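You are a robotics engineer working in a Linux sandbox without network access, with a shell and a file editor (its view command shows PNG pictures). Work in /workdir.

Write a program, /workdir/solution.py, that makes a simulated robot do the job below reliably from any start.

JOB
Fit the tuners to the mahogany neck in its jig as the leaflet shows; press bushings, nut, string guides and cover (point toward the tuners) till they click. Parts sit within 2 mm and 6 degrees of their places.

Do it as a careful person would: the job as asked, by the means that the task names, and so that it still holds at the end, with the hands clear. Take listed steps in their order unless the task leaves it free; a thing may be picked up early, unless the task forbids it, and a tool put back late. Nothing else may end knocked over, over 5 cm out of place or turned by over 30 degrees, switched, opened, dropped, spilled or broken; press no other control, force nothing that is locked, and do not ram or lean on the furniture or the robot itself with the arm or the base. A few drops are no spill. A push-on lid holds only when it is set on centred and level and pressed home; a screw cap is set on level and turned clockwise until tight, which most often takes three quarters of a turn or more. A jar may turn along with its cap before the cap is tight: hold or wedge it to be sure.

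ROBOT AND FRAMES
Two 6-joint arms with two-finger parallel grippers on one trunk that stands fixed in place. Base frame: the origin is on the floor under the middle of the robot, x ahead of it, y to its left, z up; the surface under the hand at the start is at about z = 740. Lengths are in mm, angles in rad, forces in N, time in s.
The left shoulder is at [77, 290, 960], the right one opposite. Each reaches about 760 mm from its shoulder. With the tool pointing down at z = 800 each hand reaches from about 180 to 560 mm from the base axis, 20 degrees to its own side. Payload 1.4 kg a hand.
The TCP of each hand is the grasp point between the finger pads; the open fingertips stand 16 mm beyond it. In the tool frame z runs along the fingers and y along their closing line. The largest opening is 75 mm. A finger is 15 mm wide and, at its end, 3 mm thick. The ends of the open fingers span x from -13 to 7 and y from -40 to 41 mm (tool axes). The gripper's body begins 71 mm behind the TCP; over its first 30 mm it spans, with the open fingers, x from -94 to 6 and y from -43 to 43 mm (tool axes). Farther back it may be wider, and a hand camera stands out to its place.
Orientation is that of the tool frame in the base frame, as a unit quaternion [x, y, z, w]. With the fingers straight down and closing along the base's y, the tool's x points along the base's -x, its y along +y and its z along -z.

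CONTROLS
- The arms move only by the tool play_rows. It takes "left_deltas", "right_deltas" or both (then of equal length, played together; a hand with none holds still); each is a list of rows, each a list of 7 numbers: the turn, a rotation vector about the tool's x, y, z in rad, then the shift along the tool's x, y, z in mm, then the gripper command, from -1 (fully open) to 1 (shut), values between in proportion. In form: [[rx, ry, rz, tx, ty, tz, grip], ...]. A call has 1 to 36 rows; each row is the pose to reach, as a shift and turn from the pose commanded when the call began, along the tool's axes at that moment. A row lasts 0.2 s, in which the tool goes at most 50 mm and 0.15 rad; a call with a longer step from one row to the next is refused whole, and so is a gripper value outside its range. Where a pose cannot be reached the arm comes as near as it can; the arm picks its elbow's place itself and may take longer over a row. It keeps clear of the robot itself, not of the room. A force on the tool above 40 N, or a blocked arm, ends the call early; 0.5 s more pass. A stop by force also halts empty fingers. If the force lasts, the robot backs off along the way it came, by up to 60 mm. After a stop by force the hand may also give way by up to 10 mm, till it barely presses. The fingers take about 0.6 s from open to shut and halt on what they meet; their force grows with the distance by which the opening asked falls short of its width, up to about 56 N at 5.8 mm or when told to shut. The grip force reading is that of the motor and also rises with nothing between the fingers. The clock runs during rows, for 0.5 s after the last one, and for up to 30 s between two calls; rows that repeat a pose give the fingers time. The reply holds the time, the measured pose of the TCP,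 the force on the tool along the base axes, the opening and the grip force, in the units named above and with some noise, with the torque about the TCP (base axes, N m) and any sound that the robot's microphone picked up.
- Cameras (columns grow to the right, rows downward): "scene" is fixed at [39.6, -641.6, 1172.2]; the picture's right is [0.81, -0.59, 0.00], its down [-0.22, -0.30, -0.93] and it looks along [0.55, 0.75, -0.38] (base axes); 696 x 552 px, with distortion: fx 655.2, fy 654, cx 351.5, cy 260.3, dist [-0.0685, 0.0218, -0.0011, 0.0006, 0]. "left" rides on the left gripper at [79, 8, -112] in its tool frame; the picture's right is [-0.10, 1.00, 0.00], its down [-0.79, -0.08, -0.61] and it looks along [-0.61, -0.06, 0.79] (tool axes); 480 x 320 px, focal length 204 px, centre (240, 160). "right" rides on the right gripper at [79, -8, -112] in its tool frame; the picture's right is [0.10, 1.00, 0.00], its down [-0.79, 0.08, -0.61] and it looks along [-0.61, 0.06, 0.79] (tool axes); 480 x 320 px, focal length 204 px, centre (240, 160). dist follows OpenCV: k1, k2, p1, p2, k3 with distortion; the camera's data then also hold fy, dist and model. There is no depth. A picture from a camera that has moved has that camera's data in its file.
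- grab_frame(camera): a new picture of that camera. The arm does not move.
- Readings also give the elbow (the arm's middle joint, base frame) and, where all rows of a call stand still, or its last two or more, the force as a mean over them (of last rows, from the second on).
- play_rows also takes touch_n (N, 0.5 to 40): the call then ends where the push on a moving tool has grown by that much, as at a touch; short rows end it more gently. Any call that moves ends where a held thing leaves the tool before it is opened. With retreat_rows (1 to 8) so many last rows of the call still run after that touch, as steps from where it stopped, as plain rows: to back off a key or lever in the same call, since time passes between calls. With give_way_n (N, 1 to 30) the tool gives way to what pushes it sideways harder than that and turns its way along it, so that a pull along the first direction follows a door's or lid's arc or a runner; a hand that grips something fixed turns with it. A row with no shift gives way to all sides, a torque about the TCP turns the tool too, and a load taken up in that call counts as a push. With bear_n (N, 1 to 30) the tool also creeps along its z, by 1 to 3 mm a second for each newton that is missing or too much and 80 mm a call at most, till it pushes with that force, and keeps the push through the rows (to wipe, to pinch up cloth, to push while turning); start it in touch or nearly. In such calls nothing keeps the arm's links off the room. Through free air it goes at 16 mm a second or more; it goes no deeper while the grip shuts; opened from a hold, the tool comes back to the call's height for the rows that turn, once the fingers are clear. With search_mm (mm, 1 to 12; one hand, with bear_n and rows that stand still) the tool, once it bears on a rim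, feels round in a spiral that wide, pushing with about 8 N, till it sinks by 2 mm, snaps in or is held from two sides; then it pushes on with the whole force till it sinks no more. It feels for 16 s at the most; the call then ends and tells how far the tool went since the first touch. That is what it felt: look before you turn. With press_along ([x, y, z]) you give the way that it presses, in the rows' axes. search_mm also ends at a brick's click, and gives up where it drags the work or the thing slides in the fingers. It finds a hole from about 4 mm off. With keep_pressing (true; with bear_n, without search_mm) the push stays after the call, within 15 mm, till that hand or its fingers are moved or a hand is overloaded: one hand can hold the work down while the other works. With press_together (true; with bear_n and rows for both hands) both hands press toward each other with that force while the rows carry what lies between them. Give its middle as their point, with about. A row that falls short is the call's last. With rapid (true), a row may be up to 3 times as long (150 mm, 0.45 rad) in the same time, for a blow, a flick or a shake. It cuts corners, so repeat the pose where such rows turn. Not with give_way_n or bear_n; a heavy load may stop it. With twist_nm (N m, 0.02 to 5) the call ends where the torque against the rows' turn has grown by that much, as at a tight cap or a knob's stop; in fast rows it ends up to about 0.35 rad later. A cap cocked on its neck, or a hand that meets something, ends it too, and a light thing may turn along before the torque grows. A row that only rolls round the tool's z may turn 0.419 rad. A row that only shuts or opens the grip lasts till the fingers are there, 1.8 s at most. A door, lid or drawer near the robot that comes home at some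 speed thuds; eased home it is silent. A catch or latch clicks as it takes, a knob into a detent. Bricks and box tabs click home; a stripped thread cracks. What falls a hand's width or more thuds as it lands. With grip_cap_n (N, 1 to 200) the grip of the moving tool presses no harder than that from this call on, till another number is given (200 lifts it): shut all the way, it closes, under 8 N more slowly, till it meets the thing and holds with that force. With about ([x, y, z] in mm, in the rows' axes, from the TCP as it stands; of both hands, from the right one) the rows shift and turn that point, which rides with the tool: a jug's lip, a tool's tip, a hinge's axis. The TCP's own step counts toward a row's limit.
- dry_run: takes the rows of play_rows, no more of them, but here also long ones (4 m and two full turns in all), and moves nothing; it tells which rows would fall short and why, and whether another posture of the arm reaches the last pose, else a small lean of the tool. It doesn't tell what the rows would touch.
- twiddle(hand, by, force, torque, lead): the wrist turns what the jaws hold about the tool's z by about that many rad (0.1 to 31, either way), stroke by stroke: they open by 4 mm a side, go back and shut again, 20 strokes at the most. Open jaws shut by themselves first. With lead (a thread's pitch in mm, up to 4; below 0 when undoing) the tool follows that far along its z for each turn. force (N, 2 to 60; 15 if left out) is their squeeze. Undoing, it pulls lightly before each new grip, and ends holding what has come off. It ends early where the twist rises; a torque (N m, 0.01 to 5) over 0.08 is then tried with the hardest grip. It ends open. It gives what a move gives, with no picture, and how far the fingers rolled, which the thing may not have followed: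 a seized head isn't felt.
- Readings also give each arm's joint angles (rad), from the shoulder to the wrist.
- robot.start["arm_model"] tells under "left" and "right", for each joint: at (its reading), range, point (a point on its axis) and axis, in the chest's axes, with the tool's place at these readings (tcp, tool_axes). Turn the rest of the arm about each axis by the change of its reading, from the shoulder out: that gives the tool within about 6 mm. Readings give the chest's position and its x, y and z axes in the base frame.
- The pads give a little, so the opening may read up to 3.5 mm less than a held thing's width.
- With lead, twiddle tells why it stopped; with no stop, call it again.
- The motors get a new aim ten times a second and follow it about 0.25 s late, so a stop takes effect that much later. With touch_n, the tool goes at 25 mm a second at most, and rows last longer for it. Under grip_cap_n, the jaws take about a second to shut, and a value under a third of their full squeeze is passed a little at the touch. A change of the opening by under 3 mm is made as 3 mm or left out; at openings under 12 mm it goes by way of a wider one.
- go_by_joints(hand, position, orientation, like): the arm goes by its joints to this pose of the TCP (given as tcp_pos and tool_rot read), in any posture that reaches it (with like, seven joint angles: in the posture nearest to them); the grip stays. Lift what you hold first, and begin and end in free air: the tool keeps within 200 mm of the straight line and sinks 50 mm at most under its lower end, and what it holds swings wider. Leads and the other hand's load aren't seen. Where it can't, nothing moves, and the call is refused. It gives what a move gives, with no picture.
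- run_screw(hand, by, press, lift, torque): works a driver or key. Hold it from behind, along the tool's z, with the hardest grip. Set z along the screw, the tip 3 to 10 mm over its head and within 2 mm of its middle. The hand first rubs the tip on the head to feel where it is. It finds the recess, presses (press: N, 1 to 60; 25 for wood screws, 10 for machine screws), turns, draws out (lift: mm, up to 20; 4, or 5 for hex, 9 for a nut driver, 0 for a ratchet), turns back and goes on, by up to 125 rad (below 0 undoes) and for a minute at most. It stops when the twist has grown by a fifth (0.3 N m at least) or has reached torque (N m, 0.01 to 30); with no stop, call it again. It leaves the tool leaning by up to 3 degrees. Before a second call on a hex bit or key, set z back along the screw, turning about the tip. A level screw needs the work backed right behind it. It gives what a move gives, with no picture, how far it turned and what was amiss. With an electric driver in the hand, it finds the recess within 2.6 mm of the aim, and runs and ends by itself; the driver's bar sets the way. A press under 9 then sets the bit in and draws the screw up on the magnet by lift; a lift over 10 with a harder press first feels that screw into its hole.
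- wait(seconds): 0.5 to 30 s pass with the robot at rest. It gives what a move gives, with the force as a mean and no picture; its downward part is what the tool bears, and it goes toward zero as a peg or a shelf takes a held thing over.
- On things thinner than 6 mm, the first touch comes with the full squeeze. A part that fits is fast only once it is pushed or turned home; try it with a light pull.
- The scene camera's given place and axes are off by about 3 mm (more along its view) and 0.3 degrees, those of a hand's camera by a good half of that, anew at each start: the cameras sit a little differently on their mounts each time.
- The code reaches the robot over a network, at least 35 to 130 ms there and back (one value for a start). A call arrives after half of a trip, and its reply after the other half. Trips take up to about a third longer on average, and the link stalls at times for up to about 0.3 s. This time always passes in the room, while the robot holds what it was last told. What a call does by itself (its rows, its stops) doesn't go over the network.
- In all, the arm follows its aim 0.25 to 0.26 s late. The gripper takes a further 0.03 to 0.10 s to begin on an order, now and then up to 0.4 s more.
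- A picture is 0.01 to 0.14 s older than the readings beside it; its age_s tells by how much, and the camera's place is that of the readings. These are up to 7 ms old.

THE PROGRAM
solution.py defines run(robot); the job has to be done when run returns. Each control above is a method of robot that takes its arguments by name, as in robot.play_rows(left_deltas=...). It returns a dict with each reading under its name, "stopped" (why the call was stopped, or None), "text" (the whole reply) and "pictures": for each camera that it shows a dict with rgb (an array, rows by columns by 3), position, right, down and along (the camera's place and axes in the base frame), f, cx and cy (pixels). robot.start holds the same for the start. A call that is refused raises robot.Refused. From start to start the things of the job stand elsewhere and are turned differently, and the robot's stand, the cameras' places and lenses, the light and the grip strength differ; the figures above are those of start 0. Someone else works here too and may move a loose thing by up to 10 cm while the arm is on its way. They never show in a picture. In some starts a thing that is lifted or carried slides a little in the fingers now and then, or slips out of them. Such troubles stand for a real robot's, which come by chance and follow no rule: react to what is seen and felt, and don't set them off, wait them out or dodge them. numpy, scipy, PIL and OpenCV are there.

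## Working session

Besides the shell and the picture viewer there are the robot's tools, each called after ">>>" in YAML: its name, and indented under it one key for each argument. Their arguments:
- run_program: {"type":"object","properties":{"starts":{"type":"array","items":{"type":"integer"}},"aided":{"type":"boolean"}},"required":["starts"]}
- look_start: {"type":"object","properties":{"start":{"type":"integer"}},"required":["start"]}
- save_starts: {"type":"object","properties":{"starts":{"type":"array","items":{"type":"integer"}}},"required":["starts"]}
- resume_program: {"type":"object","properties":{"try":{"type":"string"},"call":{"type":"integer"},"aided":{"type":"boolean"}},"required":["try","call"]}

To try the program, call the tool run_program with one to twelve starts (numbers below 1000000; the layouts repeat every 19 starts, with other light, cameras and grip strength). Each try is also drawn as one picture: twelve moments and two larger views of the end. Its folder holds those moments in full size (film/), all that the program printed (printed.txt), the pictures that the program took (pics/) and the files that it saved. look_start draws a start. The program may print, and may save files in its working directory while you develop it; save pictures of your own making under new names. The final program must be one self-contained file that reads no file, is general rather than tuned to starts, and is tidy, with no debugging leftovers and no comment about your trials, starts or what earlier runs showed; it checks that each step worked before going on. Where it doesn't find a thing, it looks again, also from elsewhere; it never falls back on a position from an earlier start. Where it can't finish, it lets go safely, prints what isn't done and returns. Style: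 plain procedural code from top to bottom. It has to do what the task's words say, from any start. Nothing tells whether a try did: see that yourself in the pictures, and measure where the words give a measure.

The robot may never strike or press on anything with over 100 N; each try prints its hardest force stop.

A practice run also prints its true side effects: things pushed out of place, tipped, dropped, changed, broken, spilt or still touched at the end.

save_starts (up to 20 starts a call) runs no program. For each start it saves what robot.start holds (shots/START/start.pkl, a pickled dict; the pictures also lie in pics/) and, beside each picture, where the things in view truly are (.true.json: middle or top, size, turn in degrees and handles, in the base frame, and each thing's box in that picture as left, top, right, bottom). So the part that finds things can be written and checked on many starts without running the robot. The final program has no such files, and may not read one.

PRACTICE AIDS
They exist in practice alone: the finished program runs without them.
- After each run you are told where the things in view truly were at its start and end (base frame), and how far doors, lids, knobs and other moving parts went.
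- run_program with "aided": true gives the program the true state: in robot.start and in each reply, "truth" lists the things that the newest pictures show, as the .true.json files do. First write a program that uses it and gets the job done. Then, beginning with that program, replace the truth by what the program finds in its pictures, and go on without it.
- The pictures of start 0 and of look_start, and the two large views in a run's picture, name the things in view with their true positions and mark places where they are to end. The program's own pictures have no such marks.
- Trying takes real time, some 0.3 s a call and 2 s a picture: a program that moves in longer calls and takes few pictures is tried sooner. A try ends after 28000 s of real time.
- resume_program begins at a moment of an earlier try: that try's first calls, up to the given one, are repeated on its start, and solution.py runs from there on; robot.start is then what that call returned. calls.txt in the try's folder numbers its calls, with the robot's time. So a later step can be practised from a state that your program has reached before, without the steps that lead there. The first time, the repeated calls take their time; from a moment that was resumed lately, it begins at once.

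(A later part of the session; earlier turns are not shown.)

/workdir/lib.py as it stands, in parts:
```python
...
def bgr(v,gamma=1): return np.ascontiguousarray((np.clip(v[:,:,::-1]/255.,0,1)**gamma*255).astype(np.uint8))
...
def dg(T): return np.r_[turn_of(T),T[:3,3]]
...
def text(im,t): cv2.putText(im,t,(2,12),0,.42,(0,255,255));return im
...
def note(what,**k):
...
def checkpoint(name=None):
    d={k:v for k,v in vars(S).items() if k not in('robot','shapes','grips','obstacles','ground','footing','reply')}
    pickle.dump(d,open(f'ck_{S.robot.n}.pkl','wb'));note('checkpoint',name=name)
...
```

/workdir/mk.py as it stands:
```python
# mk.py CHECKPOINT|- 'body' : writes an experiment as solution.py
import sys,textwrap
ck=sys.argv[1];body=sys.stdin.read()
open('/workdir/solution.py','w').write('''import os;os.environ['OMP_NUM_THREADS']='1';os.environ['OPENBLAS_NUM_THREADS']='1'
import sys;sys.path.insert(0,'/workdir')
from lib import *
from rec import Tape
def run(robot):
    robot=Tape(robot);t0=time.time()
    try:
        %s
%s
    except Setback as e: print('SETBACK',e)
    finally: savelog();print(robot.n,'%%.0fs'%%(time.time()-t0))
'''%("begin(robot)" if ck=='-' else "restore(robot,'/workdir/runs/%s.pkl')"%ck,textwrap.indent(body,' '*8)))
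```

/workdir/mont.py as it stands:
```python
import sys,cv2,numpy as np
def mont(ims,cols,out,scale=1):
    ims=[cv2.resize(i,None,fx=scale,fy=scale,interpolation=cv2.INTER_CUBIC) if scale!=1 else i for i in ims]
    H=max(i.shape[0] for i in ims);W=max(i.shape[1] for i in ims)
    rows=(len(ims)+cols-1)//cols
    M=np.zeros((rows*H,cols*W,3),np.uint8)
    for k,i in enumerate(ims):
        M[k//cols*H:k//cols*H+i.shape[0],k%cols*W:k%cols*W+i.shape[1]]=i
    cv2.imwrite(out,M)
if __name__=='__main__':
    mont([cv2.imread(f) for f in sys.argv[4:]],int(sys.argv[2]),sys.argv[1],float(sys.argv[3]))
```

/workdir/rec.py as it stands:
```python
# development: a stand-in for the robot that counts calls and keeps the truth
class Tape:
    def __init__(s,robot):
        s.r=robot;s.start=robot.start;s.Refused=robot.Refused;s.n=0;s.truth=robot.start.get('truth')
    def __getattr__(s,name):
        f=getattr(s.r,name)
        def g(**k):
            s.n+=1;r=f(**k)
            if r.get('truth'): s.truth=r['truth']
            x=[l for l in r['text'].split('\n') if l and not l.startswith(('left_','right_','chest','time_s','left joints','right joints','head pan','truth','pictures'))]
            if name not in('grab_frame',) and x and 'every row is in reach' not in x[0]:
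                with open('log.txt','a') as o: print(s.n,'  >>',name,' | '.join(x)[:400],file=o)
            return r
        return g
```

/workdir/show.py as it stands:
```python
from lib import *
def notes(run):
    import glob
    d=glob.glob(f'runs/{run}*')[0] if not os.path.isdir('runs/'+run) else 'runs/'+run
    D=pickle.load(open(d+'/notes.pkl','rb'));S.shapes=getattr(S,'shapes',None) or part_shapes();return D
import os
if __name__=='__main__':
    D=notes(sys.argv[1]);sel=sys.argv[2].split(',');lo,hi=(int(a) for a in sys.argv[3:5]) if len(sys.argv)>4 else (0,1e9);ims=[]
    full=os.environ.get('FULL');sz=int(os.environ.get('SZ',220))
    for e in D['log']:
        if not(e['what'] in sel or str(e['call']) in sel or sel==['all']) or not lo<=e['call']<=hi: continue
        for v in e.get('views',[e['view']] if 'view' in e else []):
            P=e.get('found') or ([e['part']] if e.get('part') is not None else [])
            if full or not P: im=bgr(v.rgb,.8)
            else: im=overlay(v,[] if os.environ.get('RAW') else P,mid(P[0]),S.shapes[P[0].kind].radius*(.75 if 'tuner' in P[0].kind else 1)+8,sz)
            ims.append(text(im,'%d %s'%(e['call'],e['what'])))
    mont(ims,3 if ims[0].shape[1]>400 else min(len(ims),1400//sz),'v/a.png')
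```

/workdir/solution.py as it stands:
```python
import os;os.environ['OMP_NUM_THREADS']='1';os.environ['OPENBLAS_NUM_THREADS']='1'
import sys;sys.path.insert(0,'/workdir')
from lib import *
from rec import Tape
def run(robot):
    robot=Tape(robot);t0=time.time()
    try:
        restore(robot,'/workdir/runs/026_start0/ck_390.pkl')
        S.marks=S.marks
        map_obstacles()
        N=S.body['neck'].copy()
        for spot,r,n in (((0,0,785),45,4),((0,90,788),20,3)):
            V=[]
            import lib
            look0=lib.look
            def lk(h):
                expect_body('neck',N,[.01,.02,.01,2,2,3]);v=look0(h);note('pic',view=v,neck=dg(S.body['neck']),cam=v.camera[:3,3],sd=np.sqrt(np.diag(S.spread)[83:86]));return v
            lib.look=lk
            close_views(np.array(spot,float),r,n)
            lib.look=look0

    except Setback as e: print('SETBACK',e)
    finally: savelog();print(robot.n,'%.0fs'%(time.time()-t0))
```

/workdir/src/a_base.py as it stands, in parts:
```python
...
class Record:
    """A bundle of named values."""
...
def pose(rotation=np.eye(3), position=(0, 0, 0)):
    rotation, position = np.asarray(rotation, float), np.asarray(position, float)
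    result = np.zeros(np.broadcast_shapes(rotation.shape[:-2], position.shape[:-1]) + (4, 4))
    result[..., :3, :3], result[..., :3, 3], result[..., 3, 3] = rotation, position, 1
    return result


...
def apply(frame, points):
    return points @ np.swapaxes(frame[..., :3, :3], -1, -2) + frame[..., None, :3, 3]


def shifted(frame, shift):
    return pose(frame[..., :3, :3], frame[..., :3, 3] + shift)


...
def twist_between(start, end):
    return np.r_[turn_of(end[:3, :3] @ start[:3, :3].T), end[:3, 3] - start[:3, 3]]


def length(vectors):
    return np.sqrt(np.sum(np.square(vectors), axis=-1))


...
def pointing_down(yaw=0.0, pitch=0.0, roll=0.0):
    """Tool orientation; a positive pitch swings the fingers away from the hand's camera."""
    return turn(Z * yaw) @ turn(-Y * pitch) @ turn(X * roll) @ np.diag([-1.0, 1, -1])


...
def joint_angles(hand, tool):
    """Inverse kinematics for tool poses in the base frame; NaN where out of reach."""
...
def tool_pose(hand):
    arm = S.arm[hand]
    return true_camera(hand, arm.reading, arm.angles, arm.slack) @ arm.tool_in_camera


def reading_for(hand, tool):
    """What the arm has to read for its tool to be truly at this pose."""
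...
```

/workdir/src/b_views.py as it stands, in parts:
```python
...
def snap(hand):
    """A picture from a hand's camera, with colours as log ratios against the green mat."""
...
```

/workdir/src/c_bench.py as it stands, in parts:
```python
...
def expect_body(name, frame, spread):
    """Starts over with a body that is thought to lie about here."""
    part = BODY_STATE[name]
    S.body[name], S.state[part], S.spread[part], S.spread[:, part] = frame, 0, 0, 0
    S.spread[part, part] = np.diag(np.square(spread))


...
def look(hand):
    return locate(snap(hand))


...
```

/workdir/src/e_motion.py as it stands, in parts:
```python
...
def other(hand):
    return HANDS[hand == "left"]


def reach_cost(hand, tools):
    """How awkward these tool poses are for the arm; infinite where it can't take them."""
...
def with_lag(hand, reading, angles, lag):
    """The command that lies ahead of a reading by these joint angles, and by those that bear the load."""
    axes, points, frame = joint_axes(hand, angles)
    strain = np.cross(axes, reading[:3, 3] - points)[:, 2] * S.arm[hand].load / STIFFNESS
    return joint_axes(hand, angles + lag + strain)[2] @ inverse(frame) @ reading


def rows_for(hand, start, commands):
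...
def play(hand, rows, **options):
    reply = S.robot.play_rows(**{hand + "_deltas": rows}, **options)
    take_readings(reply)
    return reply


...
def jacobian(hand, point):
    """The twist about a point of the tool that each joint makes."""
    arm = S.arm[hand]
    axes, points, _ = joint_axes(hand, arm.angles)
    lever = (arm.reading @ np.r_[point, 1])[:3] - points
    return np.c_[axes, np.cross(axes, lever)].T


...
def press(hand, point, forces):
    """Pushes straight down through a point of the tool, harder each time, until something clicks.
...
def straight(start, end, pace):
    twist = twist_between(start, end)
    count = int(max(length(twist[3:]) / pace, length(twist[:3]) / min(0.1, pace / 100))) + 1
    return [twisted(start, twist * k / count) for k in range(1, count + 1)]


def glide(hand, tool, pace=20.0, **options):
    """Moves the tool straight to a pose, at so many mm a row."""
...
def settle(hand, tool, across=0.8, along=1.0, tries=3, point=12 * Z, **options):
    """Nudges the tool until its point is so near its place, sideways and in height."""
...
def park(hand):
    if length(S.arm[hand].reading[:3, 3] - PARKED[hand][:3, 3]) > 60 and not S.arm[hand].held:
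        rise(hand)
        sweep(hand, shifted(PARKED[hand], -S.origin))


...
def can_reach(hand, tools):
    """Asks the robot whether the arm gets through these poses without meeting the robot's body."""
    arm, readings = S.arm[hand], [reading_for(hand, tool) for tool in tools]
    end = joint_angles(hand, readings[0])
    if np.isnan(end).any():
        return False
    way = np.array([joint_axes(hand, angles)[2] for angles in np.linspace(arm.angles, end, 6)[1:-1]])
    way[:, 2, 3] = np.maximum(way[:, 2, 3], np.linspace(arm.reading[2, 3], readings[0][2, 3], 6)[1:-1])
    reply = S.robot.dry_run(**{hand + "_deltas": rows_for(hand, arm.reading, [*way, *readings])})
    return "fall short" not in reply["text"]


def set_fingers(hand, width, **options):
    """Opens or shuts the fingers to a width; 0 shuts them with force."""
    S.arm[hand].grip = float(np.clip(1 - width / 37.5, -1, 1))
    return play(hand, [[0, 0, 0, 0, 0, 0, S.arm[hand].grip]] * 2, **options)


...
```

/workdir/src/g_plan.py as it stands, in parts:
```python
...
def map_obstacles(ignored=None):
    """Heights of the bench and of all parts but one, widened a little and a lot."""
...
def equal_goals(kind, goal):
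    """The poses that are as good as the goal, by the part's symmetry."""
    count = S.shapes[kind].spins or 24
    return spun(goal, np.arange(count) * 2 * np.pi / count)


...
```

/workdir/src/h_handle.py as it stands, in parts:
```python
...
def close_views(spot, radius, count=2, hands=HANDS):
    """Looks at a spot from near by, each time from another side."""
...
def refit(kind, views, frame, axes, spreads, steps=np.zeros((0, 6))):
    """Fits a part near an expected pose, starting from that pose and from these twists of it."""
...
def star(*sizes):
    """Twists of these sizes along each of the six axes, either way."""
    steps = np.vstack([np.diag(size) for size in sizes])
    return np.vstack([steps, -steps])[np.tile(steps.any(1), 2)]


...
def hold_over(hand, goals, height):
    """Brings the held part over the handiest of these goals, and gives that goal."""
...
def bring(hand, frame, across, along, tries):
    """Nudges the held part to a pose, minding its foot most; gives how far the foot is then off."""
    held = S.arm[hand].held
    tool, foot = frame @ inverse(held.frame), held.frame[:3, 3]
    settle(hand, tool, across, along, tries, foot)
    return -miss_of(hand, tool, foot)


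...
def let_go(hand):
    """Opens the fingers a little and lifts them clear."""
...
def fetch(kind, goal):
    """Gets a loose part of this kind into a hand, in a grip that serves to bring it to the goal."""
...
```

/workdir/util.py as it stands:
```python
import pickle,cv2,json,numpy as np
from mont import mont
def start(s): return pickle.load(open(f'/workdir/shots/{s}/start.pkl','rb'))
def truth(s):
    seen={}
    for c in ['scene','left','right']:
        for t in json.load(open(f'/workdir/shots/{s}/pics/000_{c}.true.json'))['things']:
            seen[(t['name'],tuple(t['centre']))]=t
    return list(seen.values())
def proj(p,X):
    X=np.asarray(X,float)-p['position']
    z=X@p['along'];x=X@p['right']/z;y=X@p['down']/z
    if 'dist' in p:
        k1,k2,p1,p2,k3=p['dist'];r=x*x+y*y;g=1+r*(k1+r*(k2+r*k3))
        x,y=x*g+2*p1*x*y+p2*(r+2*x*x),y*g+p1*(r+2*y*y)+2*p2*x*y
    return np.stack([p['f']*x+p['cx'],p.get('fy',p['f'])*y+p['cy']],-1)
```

```bash
cd /workdir; python - <<'E'
import re
p='src/e_motion.py';s=open(p).read()
s=s.replace('''    arm, readings = S.arm[hand], [reading_for(hand, tool) for tool in tools]
    end = joint_angles(hand, readings[0])
    if np.isnan(end).any():
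        return False
''','''    arm, readings = S.arm[hand], [reading_for(hand, tool) for tool in tools]
    end = joint_angles(hand, readings[0])
    if np.isnan(end).any():
        return False
    park(other(hand))
''')
open(p,'w').write(s)
E
cat > src/k_fit.py <<'E'


# ---------------------------------------------------------------- the push fits

def neck_is_mounted():
    """Drops the landmarks that the neck now hides, and takes the tuners to stand in its holes."""
    points = S.marks[:, :3]
    hidden_now = (S.marks[:, 16] == list(BODY_STATE).index("jig")) & (points[:, 2] > 760)
    S.marks = S.marks[~hidden_now]
    for part in S.parts:
        if part.fitted:
            x, y = min(POSTS, key=lambda post: length(part.frame[:2, 3] - post))
            part.frame[:2, 3] = apply(S.body["neck"], np.array([[x, y, 0.0]]))[0, :2]


def on_neck(x, y, z):
    return S.body["neck"] @ pose(position=(x, y, z))
E
python mk.py 026_start0/ck_390 <<'E'
neck_is_mounted()
expect_body("neck", shifted(S.body["neck"],-1*Z), [0.002, 0.005, 0.004, 1, 1, 1])
map_obstacles()
for v in close_views(on_neck(0,20,14)[:3,3],45,3): note("neck",view=v,neck=dg(S.body["neck"]))
note("parts",found=S.parts)
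checkpoint()
goal=on_neck(-21,-40,14)
hand=fetch("bushing",goal)
checkpoint()
g=hold_over(hand,equal_goals("bushing",goal),12.3+7)
checkpoint()
for k in range(3):
    before=bring(hand,shifted(g,14.3*Z),0.6,1.2,4)
    note("held",view=look(hand),part=Record(kind="bushing",frame=tool_pose(hand)@S.arm[hand].held.frame),before=before)
    off=bring(hand,shifted(g,7*Z),0,0,1)
    note("held",view=look(hand),part=Record(kind="bushing",frame=tool_pose(hand)@S.arm[hand].held.frame),off=off,f=S.arm[hand].force)
    if off[2]<3: break
checkpoint()
E
```

```text
(no output)
```

>>> resume_program:
  try: "runs/026_start0"
  call: 390
  aided: true

```text
start 0: the program ran to its end; ended at 523 s after 45 calls; force stops 0; side effects: tn bush2 is still touched; picture: runs/028_start0/film.png
truly, at the start (base frame, mm): mahogany neck middle [605.0, 210.0, 777.0], turned -89.0 degrees; bass side tuner middle [390.0, -178.0, 767.0], turned -9.0 degrees; bass side tuner middle [501.0, -172.0, 767.0], turned 24.0 degrees; bass side tuner middle [565.0, -140.0, 767.0], turned -104.0 degrees; treble side tuner middle [362.0, -264.0, 767.0], turned -27.0 degrees; treble side tuner middle [474.0, -252.0, 767.0], turned -153.0 degrees; treble side tuner middle [578.0, -270.0, 767.0], turned 39.0 degrees; tuner bushing middle [352.0, 190.0, 753.0], turned 86.0 degrees; tuner bushing middle [398.0, 351.0, 744.0], turned 168.0 degrees; tuner bushing middle [396.0, -75.0, 744.0], turned -90.0 degrees; tuner bushing middle [382.0, 43.0, 753.0], turned 158.0 degrees; tuner bushing middle [392.0, 246.0, 746.0], turned 94.0 degrees; tuner bushing middle [375.0, -12.0, 753.0], turned -56.0 degrees; bone nut middle [395.0, 410.0, 742.0], turned 178.0 degrees; truss rod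 cover middle [332.0, 259.0, 751.0], turned 0.0 degrees; string guide middle [317.0, 328.0, 744.0], turned 25.0 degrees
truly, at the end (base frame, mm): mahogany neck middle [494.0, 221.0, 783.0], turned -91.0 degrees; bass side tuner middle [527.0, -60.0, 777.0], turned -90.0 degrees; treble side tuner middle [456.0, -19.0, 777.0], turned 90.0 degrees; treble side tuner middle [456.0, 21.0, 777.0], turned 90.0 degrees; treble side tuner middle [456.0, -59.0, 777.0], turned 90.0 degrees; tuner bushing middle [352.0, 190.0, 753.0], turned 85.0 degrees; tuner bushing middle [398.0, 351.0, 744.0], turned 168.0 degrees; tuner bushing middle [470.0, -56.0, 797.0], turned -71.0 degrees; tuner bushing middle [382.0, 43.0, 753.0], turned 158.0 degrees; tuner bushing middle [392.0, 246.0, 746.0], turned 94.0 degrees; tuner bushing middle [375.0, -12.0, 753.0], turned -56.0 degrees; bone nut middle [395.0, 410.0, 742.0], turned 178.0 degrees; truss rod cover middle [332.0, 259.0, 751.0], turned 0.0 degrees; string guide middle [317.0, 328.0, 744.0], turned 25.0 degrees; string guide middle [409.0, 133.0, 744.0], turned 160.0 degrees; tuner board middle [483.0, -207.0, 744.0], turned -91.0 degrees
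435 19s
```

```bash
cd /workdir; cat runs/028*/log.txt | grep -v 'nudge' | cut -c1-900| head -80; python show.py 028 inspect,before,held
```

```text
404 neck view=m262/54% neck=[ -0.    0.1  -0.5  -0.5   1.4 770.3]
404 neck view=m249/70% neck=[ -0.    0.1  -0.5  -0.5   1.4 770.3]
404 neck view=m159/47% neck=[ -0.    0.1  -0.5  -0.5   1.4 770.3]
404 parts found=<cover [-159.1  277.9  746.4] t38 c0.73 e0.54>,<nut [-97.3 428.  740. ] t0 c0.78 e0.48>,<bushing [-93.9 369.3 740. ] t0 c0.83 e0.53>,<bushing [-96.  -56.2 740.2] t0 c0.81 e0.46>,<bushing [-117.     6.4  749.2] t0 c0.81 e0.48>,<bushing [-140.2  208.3  749.1] t0 c0.64 e0.50>,<bushing [-110.7   61.1  749.8] t4 c0.76 e0.52>,<bushing [-104.  263.  744.] t63 c0.80 e0.36>,<guide [-86.8 144.7 741.8] t73 c0.63 e0.21>,<guide [-226.7  543.1  741.8] t73 c1.14 e0.14>,<guide [-167.2  349.4  741.8] t73 c0.58 e0.22>,<guide [-226.7  166.8  740.8] t57 c1.01 e0.15>,<far tuner [ 20.7  40.7 759.4] t1 c0.00 e0.00>,<far tuner [ 20.3   0.7 759.3] t1 c0.00 e0.00>,<far tuner [ 19.9 -39.3 759.4] t1 c0.00 e0.00>,<near tuner [-21.3  41.1 759.3] t0 c0.00 e0.00>,<near tuner [-21.7   1.1 759.4] t1 c0.00 e0.00>,<near tuner [-22.1 -38.9 759.4] t1 c0.00 e0.00>
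404 checkpoint name=None
413 inspect views=m82/38%,m214/66% part=<bushing [-96.  -56.2 740.2] t0 c0.81 e0.46> found=<bushing [-96.1 -56.8 740.4] t0 c0.90 e0.42>
413 plan move=hand=right width=14.10 direct=True cost=1.15
418 settle miss=[0.4 0.3 1.1] across=2.50 q3=1.83
419 before view=m183/78% part=<bushing [-95.4 -57.  740.4] t0 c0.81 e0.43> change=[-0.   0.  -0.   0.7 -0.2  0. ]
420 settle miss=[ 0.9  1.1 -0.5] across=1.50 q3=1.83
421 settle miss=[-1.5  0.8 -0.4] across=1.50 q3=1.84
422 settle miss=[-1.   0.6  0.1] across=1.50 q3=1.84
423 settle miss=[ 0.5 -0.1 -0.1] across=1.20 q3=1.84
424 shut miss=[ 0.3  0.2  0.  -0.6  0.   0. ] width=13.90
425 checkpoint name=None
430 settle miss=[0.3 0.1 1.4] across=2 q3=1.34
431 held view=m315/56% part=<bushing [-21.8 -38.5 801.9] t0 c0.00 e0.00>
431 checkpoint name=None
432 settle miss=[ 0.2  0.2 -0.4] across=0.60 q3=1.35
433 held view=m309/56% part=<bushing [-21.9 -38.5 798.7] t0 c0.00 e0.00> before=[-0.2 -0.2  0.4]
434 settle miss=[-1.1 -0.7 -1.3] across=0 q3=1.36
435 held view=m294/55% part=<bushing [-20.7 -37.7 792.4] t0 c0.00 e0.00> off=[1.1 0.7 1.3] f=[ 1.1 -0.4  0.8]
435 checkpoint name=None
```

View /workdir/v/a.png

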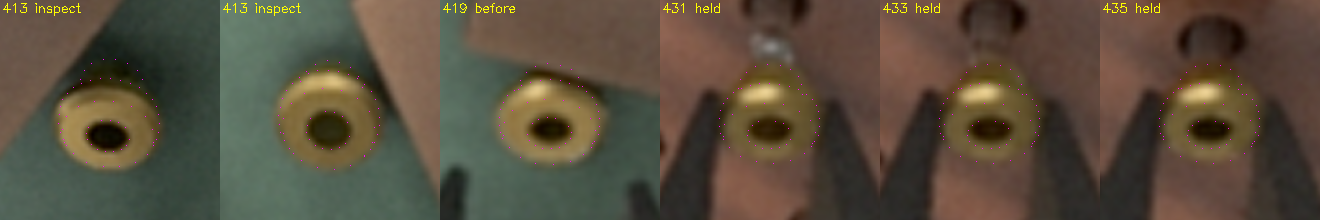

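```bash
cd /workdir; python mk.py 028_start0/ck_435 <<'E'
hand="right";arm=S.arm[hand]
goal=on_neck(-21,-40,14)
g=pose((tool_pose(hand)@arm.held.frame)[:3,:3],goal[:3,3])
note("tool",t=dg(tool_pose(hand)),held=dg(arm.held.frame))
for h in (3,0,-2):
    off=bring(hand,shifted(g,h*Z),0,0,1)
    note("held",view=look(hand),part=Record(kind="bushing",frame=tool_pose(hand)@S.arm[hand].held.frame),off=off,f=S.arm[hand].force)
part=let_go(hand)
v=look(hand)
seen=refit("bushing",[v],goal,np.eye(3),[0.05,0.05,0.001,1,1,3],star([0,0,0,0,0,2],[0,0,0,0,0,4]))
note("after",view=v,part=seen,off=twist_between(goal,seen.frame))
checkpoint()
set_fingers(hand,9)
t=tool_pose(hand);rot=t[:3,:3]
tip=np.array([0.5,0,16.])
top=seen.frame[:3,3]+9*Z
T=pose(rot,top-rot@tip)
settle(hand,shifted(T,7*Z),0.8,1.5,4,tip)
note("after",view=look(hand),part=seen,w=arm.width)
settle(hand,shifted(T,0.5*Z),1.2,0.8,3,tip)
note("after",view=look(hand),part=seen,w=arm.width)
c,deep=press(hand,tip,[4,8,12,16,20,25,30])
note("after",view=look(hand),part=seen,c=c,deep=(deep@np.r_[tip,1])[:3]-goal[:3,3])
glide(hand,shifted(tool_pose(hand),25*Z),6)
v=look(hand)
seen=refit("bushing",[v],goal,np.eye(3),[0.05,0.05,0.001,1,1,3],star([0,0,0,0,0,2],[0,0,0,0,0,4],[0,0,0,0,0,6]))
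note("after",view=v,part=seen,off=twist_between(goal,seen.frame))
checkpoint()
E
```

```text
(no output)
```

>>> resume_program:
  try: "runs/028_start0"
  call: 435
  aided: true

```text
start 0: the program ran to its end; ended at 554 s after 26 calls; force stops 0; side effects: none; picture: runs/029_start0/film.png
truly, at the start (base frame, mm): mahogany neck middle [605.0, 210.0, 777.0], turned -89.0 degrees; bass side tuner middle [390.0, -178.0, 767.0], turned -9.0 degrees; bass side tuner middle [501.0, -172.0, 767.0], turned 24.0 degrees; bass side tuner middle [565.0, -140.0, 767.0], turned -104.0 degrees; treble side tuner middle [362.0, -264.0, 767.0], turned -27.0 degrees; treble side tuner middle [474.0, -252.0, 767.0], turned -153.0 degrees; treble side tuner middle [578.0, -270.0, 767.0], turned 39.0 degrees; tuner bushing middle [352.0, 190.0, 753.0], turned 86.0 degrees; tuner bushing middle [398.0, 351.0, 744.0], turned 168.0 degrees; tuner bushing middle [396.0, -75.0, 744.0], turned -90.0 degrees; tuner bushing middle [382.0, 43.0, 753.0], turned 158.0 degrees; tuner bushing middle [392.0, 246.0, 746.0], turned 94.0 degrees; tuner bushing middle [375.0, -12.0, 753.0], turned -56.0 degrees; bone nut middle [395.0, 410.0, 742.0], turned 178.0 degrees; truss rod cover middle [332.0, 259.0, 751.0], turned 0.0 degrees; string guide middle [317.0, 328.0, 744.0], turned 25.0 degrees
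truly, at the end (base frame, mm): mahogany neck middle [494.0, 221.0, 783.0], turned -91.0 degrees; bass side tuner middle [528.0, -60.0, 777.0], turned -90.0 degrees; treble side tuner middle [456.0, -19.0, 777.0], turned 90.0 degrees; treble side tuner middle [457.0, 20.0, 777.0], turned 90.0 degrees; treble side tuner middle [456.0, -59.0, 777.0], turned 90.0 degrees; tuner bushing middle [352.0, 190.0, 753.0], turned 85.0 degrees; tuner bushing middle [398.0, 351.0, 744.0], turned 168.0 degrees; tuner bushing middle [471.0, -56.0, 784.0], turned -79.0 degrees; tuner bushing middle [382.0, 43.0, 753.0], turned 158.0 degrees; tuner bushing middle [392.0, 246.0, 746.0], turned 94.0 degrees; tuner bushing middle [375.0, -12.0, 753.0], turned -56.0 degrees; bone nut middle [395.0, 410.0, 742.0], turned 178.0 degrees; truss rod cover middle [332.0, 259.0, 751.0], turned 0.0 degrees; string guide middle [317.0, 328.0, 744.0], turned 25.0 degrees; string guide middle [409.0, 133.0, 744.0], turned 160.0 degrees; tuner board middle [483.0, -207.0, 744.0], turned -91.0 degrees
461 23s
```

```bash
cd /workdir; cat runs/029*/log.txt | grep -v 'nudge' | cut -c1-400| head -80; SZ=170 python show.py 029 after,held
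```

```text
435 tool t=[-41.7 157.1   6.6 -22.  -38.4 812.7] held=[-117.6 -117.6   18.5    4.9    0.    19.8]
436 settle miss=[-1.4 -0.7 -1. ] across=0 q3=1.36
437 held view=m281/53% part=<bushing [-20.6 -37.8 788.3] t0 c0.00 e0.00> off=[1.4 0.7 1. ] f=[-0.3  0.   0.9]
438 settle miss=[-1.2 -0.5  1.1] across=0 q3=1.38
439 held view=m279/54% part=<bushing [-20.7 -37.7 783.5] t0 c0.00 e0.00> off=[ 1.2  0.5 -1.1] f=[-3.  -2.   0.6]
440 settle miss=[-1.1 -0.7 -0.9] across=0 q3=1.38
441 held view=m286/55% part=<bushing [-20.7 -37.7 783.3] t0 c0.00 e0.00> off=[1.1 0.7 0.9] f=[0.3 0.2 1.5]
444 after view=m340/59% part=<bushing [-21.9 -38.4 780.8] t2 c0.48 e0.39> off=[-1.   1.1  0.  -0.2  0.  -3.6]
444 checkpoint name=None
446 settle miss=[-1.9 -1.2 -4.4] across=0.80 q3=1.32
447 settle miss=[-0.6 -0.3  0.8] across=0.80 q3=1.34
448 after view=m288/53% part=<bushing [-21.9 -38.4 780.8] t2 c0.48 e0.39> w=9.50
449 settle miss=[-0.3  0.2 -0.6] across=1.20 q3=1.36
450 after view=m278/54% part=<bushing [-21.9 -38.4 780.8] t2 c0.48 e0.39> w=9.50
451 press force=4 read=[-0.2 -0.3  5.2] moved=[-0.1 -0.   0.1 -0.5 -0.4 -1.2]
452 press force=8 read=[ 0.  -0.2  9.6] moved=[-0.4  0.3  0.1 -2.1 -1.6 -2.5]
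453 press force=12 read=[-0.9 -1.1 13.3] moved=[-0.4  0.4  0.2 -2.5 -1.6 -3.4]
454 press force=16 read=[ 0.4  0.3 16.7] moved=[-0.6  0.6  0.1 -2.9 -2.3 -4.1]
455 press force=20 read=[ 0.6  0.7 20.1] moved=[-0.8  0.6  0.1 -3.2 -2.5 -5. ]
456 press force=25 read=[-0.4 -0.5 24.4] moved=[-1.   1.2  0.1 -5.7 -4.3 -7.6]
457 press force=30 read=[ 1.1  0.7 30.1] moved=[ -1.5   1.9   0.2  -8.2  -4.8 -12.8]
459 after view=m271/55% part=<bushing [-21.9 -38.4 780.8] t2 c0.48 e0.39> c=False deep=[-8.3 -5.  -6.2]
461 after view=m315/59% part=<bushing [-21.9 -38.1 778.6] t0 c0.44 e0.31> off=[ 0.   0.3  0.  -0.1  0.3 -5.8]
461 checkpoint name=None
```

View /workdir/v/a.png

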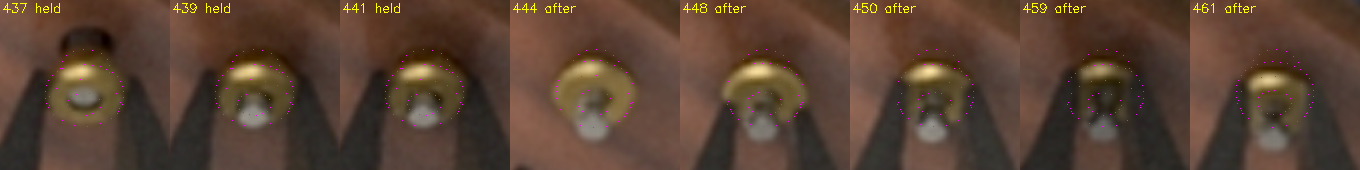

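```bash
cd /workdir; python mk.py 029_start0/ck_444 <<'E'
hand="right";arm=S.arm[hand]
goal=on_neck(-21,-40,14)
seen=Record(kind="bushing",frame=shifted(goal,-3.6*Z))
set_fingers(hand,9)
t=tool_pose(hand);yaw=np.arctan2(-t[0,1],t[1,1])
for p in (0,5,10,15,20): note("reach",p=p,c=reach_cost(hand,pose(pointing_down(yaw,p*DEG),goal[:3,3]+20*Z)))
rot=pointing_down(yaw,5*DEG)
tip=np.array([-3,0,16.])
top=seen.frame[:3,3]+9*Z
T=pose(rot,top-rot@tip)
glide(hand,shifted(T,16*Z),8)
settle(hand,shifted(T,12*Z),0.8,1.5,4,tip)
note("after",view=look(hand),part=seen,w=arm.width)
settle(hand,shifted(T,7*Z),0.8,1.5,4,tip)
settle(hand,shifted(T,0.5*Z),1.2,0.8,3,tip)
note("after",view=look(hand),part=seen,w=arm.width)
checkpoint()
start, angles, strain = arm.reading, arm.angles, -jacobian(hand, tip)[5] / STIFFNESS
command = with_lag(hand, start, angles, arm.lag)
for force in (5,10,15,20,25,30,34):
    target = with_lag(hand, start, angles, arm.lag + force * strain)
    reply = play(hand, rows_for(hand, command, straight(command, target, 6) + [target] * 2))
    command=target
    v=snap(hand)
    note("after",view=v,part=seen,force=force,read=arm.force,moved=twist_between(start @ pose(position=tip), arm.reading @ pose(position=tip)),tr=[t for t in S.robot.truth if 'bush' in t['name'] and t['middle'][2]>770])
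    if "click" in reply["text"] or reply["stopped"]: break
E
```

```text
(no output)
```

>>> resume_program:
  try: "runs/029_start0"
  call: 444
  aided: true

```text
start 0: the program crashed; ended at 546 s after 15 calls; force stops 0; side effects: tn bush2 is still touched; picture: runs/030_start0/film.png
truly, at the start (base frame, mm): mahogany neck middle [605.0, 210.0, 777.0], turned -89.0 degrees; bass side tuner middle [390.0, -178.0, 767.0], turned -9.0 degrees; bass side tuner middle [501.0, -172.0, 767.0], turned 24.0 degrees; bass side tuner middle [565.0, -140.0, 767.0], turned -104.0 degrees; treble side tuner middle [362.0, -264.0, 767.0], turned -27.0 degrees; treble side tuner middle [474.0, -252.0, 767.0], turned -153.0 degrees; treble side tuner middle [578.0, -270.0, 767.0], turned 39.0 degrees; tuner bushing middle [352.0, 190.0, 753.0], turned 86.0 degrees; tuner bushing middle [398.0, 351.0, 744.0], turned 168.0 degrees; tuner bushing middle [396.0, -75.0, 744.0], turned -90.0 degrees; tuner bushing middle [382.0, 43.0, 753.0], turned 158.0 degrees; tuner bushing middle [392.0, 246.0, 746.0], turned 94.0 degrees; tuner bushing middle [375.0, -12.0, 753.0], turned -56.0 degrees; bone nut middle [395.0, 410.0, 742.0], turned 178.0 degrees; truss rod cover middle [332.0, 259.0, 751.0], turned 0.0 degrees; string guide middle [317.0, 328.0, 744.0], turned 25.0 degrees
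truly, at the end (base frame, mm): mahogany neck middle [494.0, 221.0, 783.0], turned -91.0 degrees; bass side tuner middle [527.0, -60.0, 777.0], turned -90.0 degrees; treble side tuner middle [456.0, -19.0, 777.0], turned 90.0 degrees; treble side tuner middle [456.0, 21.0, 777.0], turned 90.0 degrees; treble side tuner middle [456.0, -59.0, 777.0], turned 90.0 degrees; tuner bushing middle [352.0, 190.0, 753.0], turned 85.0 degrees; tuner bushing middle [398.0, 351.0, 744.0], turned 168.0 degrees; tuner bushing middle [470.0, -56.0, 784.0], turned -77.0 degrees; tuner bushing middle [382.0, 43.0, 753.0], turned 158.0 degrees; tuner bushing middle [392.0, 246.0, 746.0], turned 94.0 degrees; tuner bushing middle [375.0, -12.0, 753.0], turned -56.0 degrees; bone nut middle [395.0, 410.0, 742.0], turned 178.0 degrees; truss rod cover middle [332.0, 259.0, 751.0], turned 0.0 degrees; string guide middle [317.0, 328.0, 744.0], turned 25.0 degrees; string guide middle [409.0, 133.0, 744.0], turned 160.0 degrees; tuner board middle [483.0, -207.0, 744.0], turned -91.0 degrees
459 8s
Traceback (most recent call last):
  File "solution.py", line 33, in run
    note("after",view=v,part=seen,force=force,read=arm.force,moved=twist_between(start @ pose(position=tip), arm.reading @ pose(position=tip)),tr=[t for t in S.robot.truth if 'bush' in t['name'] and t['middle'][2]>770])
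                                                                                                                                                                                                       ~^^^^^^^^^^
KeyError: 'middle'
```

```bash
cd /workdir; cat runs/030*/log.txt | grep -v 'nudge' | cut -c1-400| head -80; python - <<'E'
from show import *
D=notes('030');ims=[]
for e in D['log']:
    if 'view' in e: ims.append(text(cv2.resize(bgr(e['view'].rgb,.8)[90:210,180:300],None,fx=2.3,fy=2.3,interpolation=cv2.INTER_CUBIC),str(e['call'])))
mont(ims,5,'v/a.png')
E
```

```text
445 reach p=0 c=3.4
445 reach p=5 c=1.6
445 reach p=10 c=0.7
445 reach p=15 c=0.2
445 reach p=20 c=0.0
447 settle miss=[-1.3 -0.7  1.5] across=0.80 q3=0.88
448 settle miss=[ 0.2  0.8 -1.1] across=0.80 q3=0.86
449 after view=m309/60% part=<bushing [-21.7 -38.5 780.8] t0 c0.00 e0.00> w=9.50
450 settle miss=[0.3 1.2 2.1] across=0.80 q3=0.90
451 settle miss=[1.3 0.7 0.1] across=0.80 q3=0.89
452 settle miss=[-2.2 -0.6  0.4] across=0.80 q3=0.89
453 settle miss=[-1.   1.   0.8] across=0.80 q3=0.89
454 settle miss=[-1.7  1.  -4.7] across=1.20 q3=0.89
455 settle miss=[-2.5 -1.7 -2.5] across=1.20 q3=0.89
456 settle miss=[-1.2 -0.6  0.1] across=1.20 q3=0.89
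457 after view=m281/61% part=<bushing [-21.7 -38.5 780.8] t0 c0.00 e0.00> w=9.50
457 checkpoint name=None
```

View /workdir/v/a.png

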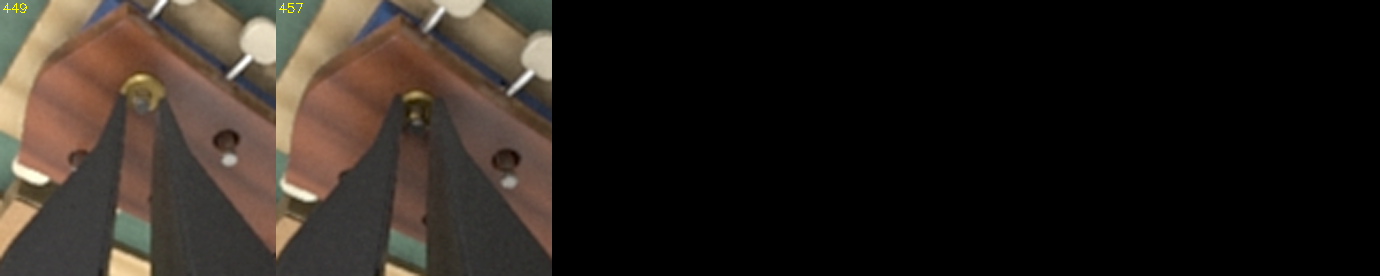

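```bash
cd /workdir; python - <<'E'
from show import *
D=notes('030');print([e for e in D['log'] if 'truth' in e][-1]['truth'][7])
E
cat >> lib.py <<'E'
def tru(name,zmin=770):
    r=[]
    for t in S.robot.truth or []:
        p=[v for k,v in t.items() if k.startswith(('middle','centre','center','pos'))]
        if name in t['name'] and p and p[0][2]>zmin: r.append([round(a) for a in p[0]])
    return r
E
python mk.py 030_start0/ck_457 <<'E'
hand="right";arm=S.arm[hand]
goal=on_neck(-21,-40,14)
seen=Record(kind="bushing",frame=shifted(goal,-3.6*Z))
tip=np.array([-3,0,16.])
start, angles, strain = arm.reading, arm.angles, -jacobian(hand, tip)[5] / STIFFNESS
command = with_lag(hand, start, angles, arm.lag)
for force in (5,10,15,20,25,30,34):
    target = with_lag(hand, start, angles, arm.lag + force * strain)
    reply = play(hand, rows_for(hand, command, straight(command, target, 6) + [target] * 2))
    command=target
    v=snap(hand)
    note("after",view=v,part=seen,force=force,read=arm.force,moved=twist_between(start @ pose(position=tip), arm.reading @ pose(position=tip)),tr=tru('bush'))
    if "click" in reply["text"] or reply["stopped"]: break
E
```

```text
{'name': 'tuner bushing', 'centre': [470.0, -56.0, 784.0], 'size': [14.0, 14.0, 9.0], 'yaw': -77.0, 'tilt': 3, 'foot_top_z': [779.0, 789.0]}
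```

>>> resume_program:
  try: "runs/030_start0"
  call: 457
  aided: true

```text
start 0: the program ran to its end; ended at 558 s after 14 calls; force stops 0; side effects: tn bush2 is still touched; picture: runs/031_start0/film.png
truly, at the start (base frame, mm): mahogany neck middle [605.0, 210.0, 777.0], turned -89.0 degrees; bass side tuner middle [390.0, -178.0, 767.0], turned -9.0 degrees; bass side tuner middle [501.0, -172.0, 767.0], turned 24.0 degrees; bass side tuner middle [565.0, -140.0, 767.0], turned -104.0 degrees; treble side tuner middle [362.0, -264.0, 767.0], turned -27.0 degrees; treble side tuner middle [474.0, -252.0, 767.0], turned -153.0 degrees; treble side tuner middle [578.0, -270.0, 767.0], turned 39.0 degrees; tuner bushing middle [352.0, 190.0, 753.0], turned 86.0 degrees; tuner bushing middle [398.0, 351.0, 744.0], turned 168.0 degrees; tuner bushing middle [396.0, -75.0, 744.0], turned -90.0 degrees; tuner bushing middle [382.0, 43.0, 753.0], turned 158.0 degrees; tuner bushing middle [392.0, 246.0, 746.0], turned 94.0 degrees; tuner bushing middle [375.0, -12.0, 753.0], turned -56.0 degrees; bone nut middle [395.0, 410.0, 742.0], turned 178.0 degrees; truss rod cover middle [332.0, 259.0, 751.0], turned 0.0 degrees; string guide middle [317.0, 328.0, 744.0], turned 25.0 degrees
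truly, at the end (base frame, mm): mahogany neck middle [494.0, 221.0, 783.0], turned -91.0 degrees; bass side tuner middle [527.0, -60.0, 777.0], turned -90.0 degrees; treble side tuner middle [456.0, -19.0, 777.0], turned 90.0 degrees; treble side tuner middle [456.0, 20.0, 777.0], turned 90.0 degrees; treble side tuner middle [456.0, -59.0, 777.0], turned 90.0 degrees; tuner bushing middle [352.0, 190.0, 753.0], turned 85.0 degrees; tuner bushing middle [398.0, 351.0, 744.0], turned 168.0 degrees; tuner bushing middle [470.0, -56.0, 783.0], turned -77.0 degrees; tuner bushing middle [382.0, 43.0, 753.0], turned 158.0 degrees; tuner bushing middle [392.0, 246.0, 746.0], turned 94.0 degrees; tuner bushing middle [375.0, -12.0, 753.0], turned -56.0 degrees; bone nut middle [395.0, 410.0, 742.0], turned 178.0 degrees; truss rod cover middle [332.0, 259.0, 751.0], turned 0.0 degrees; string guide middle [317.0, 328.0, 744.0], turned 25.0 degrees; string guide middle [409.0, 133.0, 744.0], turned 160.0 degrees; tuner board middle [483.0, -207.0, 744.0], turned -91.0 degrees
471 17s
```

```bash
cd /workdir; cat runs/031*/log.txt | grep -v 'nudge' | cut -c1-400| head -80; python - <<'E'
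from show import *
D=notes('031');ims=[]
for e in D['log']:
    if 'view' in e: ims.append(text(cv2.resize(bgr(e['view'].rgb,.8)[105:175,205:275],None,fx=4,fy=4,interpolation=cv2.INTER_CUBIC),str(e['call'])))
mont(ims,5,'v/a.png')
E
```

```text
459 after view=m0/0% part=<bushing [-21.7 -38.5 780.8] t0 c0.00 e0.00> force=5 read=[3.3 2.1 9.1] moved=[-0.1  0.   0.  -0.4 -0.1 -1. ] tr=470,-56,784
461 after view=m0/0% part=<bushing [-21.7 -38.5 780.8] t0 c0.00 e0.00> force=10 read=[-2.2 -0.7 12.1] moved=[-0.2  0.   0.1 -0.6 -0.2 -2.1] tr=470,-56,784
463 after view=m0/0% part=<bushing [-21.7 -38.5 780.8] t0 c0.00 e0.00> force=15 read=[-0.1 -0.7 16. ] moved=[-0.3  0.1  0.1 -0.6 -0.7 -2.9] tr=470,-56,783
464   >> play_rows heard: snap
465 after view=m0/0% part=<bushing [-21.7 -38.5 780.8] t0 c0.00 e0.00> force=20 read=[ 2.5  1.3 21.9] moved=[-0.3  0.   0.1 -0.9 -1.  -4.5] tr=470,-56,782
467 after view=m0/0% part=<bushing [-21.7 -38.5 780.8] t0 c0.00 e0.00> force=25 read=[-0.7 -0.8 25.6] moved=[-0.5  0.4  0.1 -2.4 -1.3 -6.2] tr=470,-56,782
469 after view=m0/0% part=<bushing [-21.7 -38.5 780.8] t0 c0.00 e0.00> force=30 read=[ 1.5  0.5 30.9] moved=[ -0.8   0.8   0.1  -3.8  -2.7 -10.4] tr=470,-56,782
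470   >> play_rows stops so far: 1 | stopped in row 4 (right hand): the arm was blocked (hand on something outside); the commanded pose is now the measured one
471 after view=m0/0% part=<bushing [-21.7 -38.5 780.8] t0 c0.00 e0.00> force=34 read=[2.4 2.2 5.5] moved=[-0.2 -0.1  0.1  0.1 -0.1 -1.5] tr=470,-56,783
```

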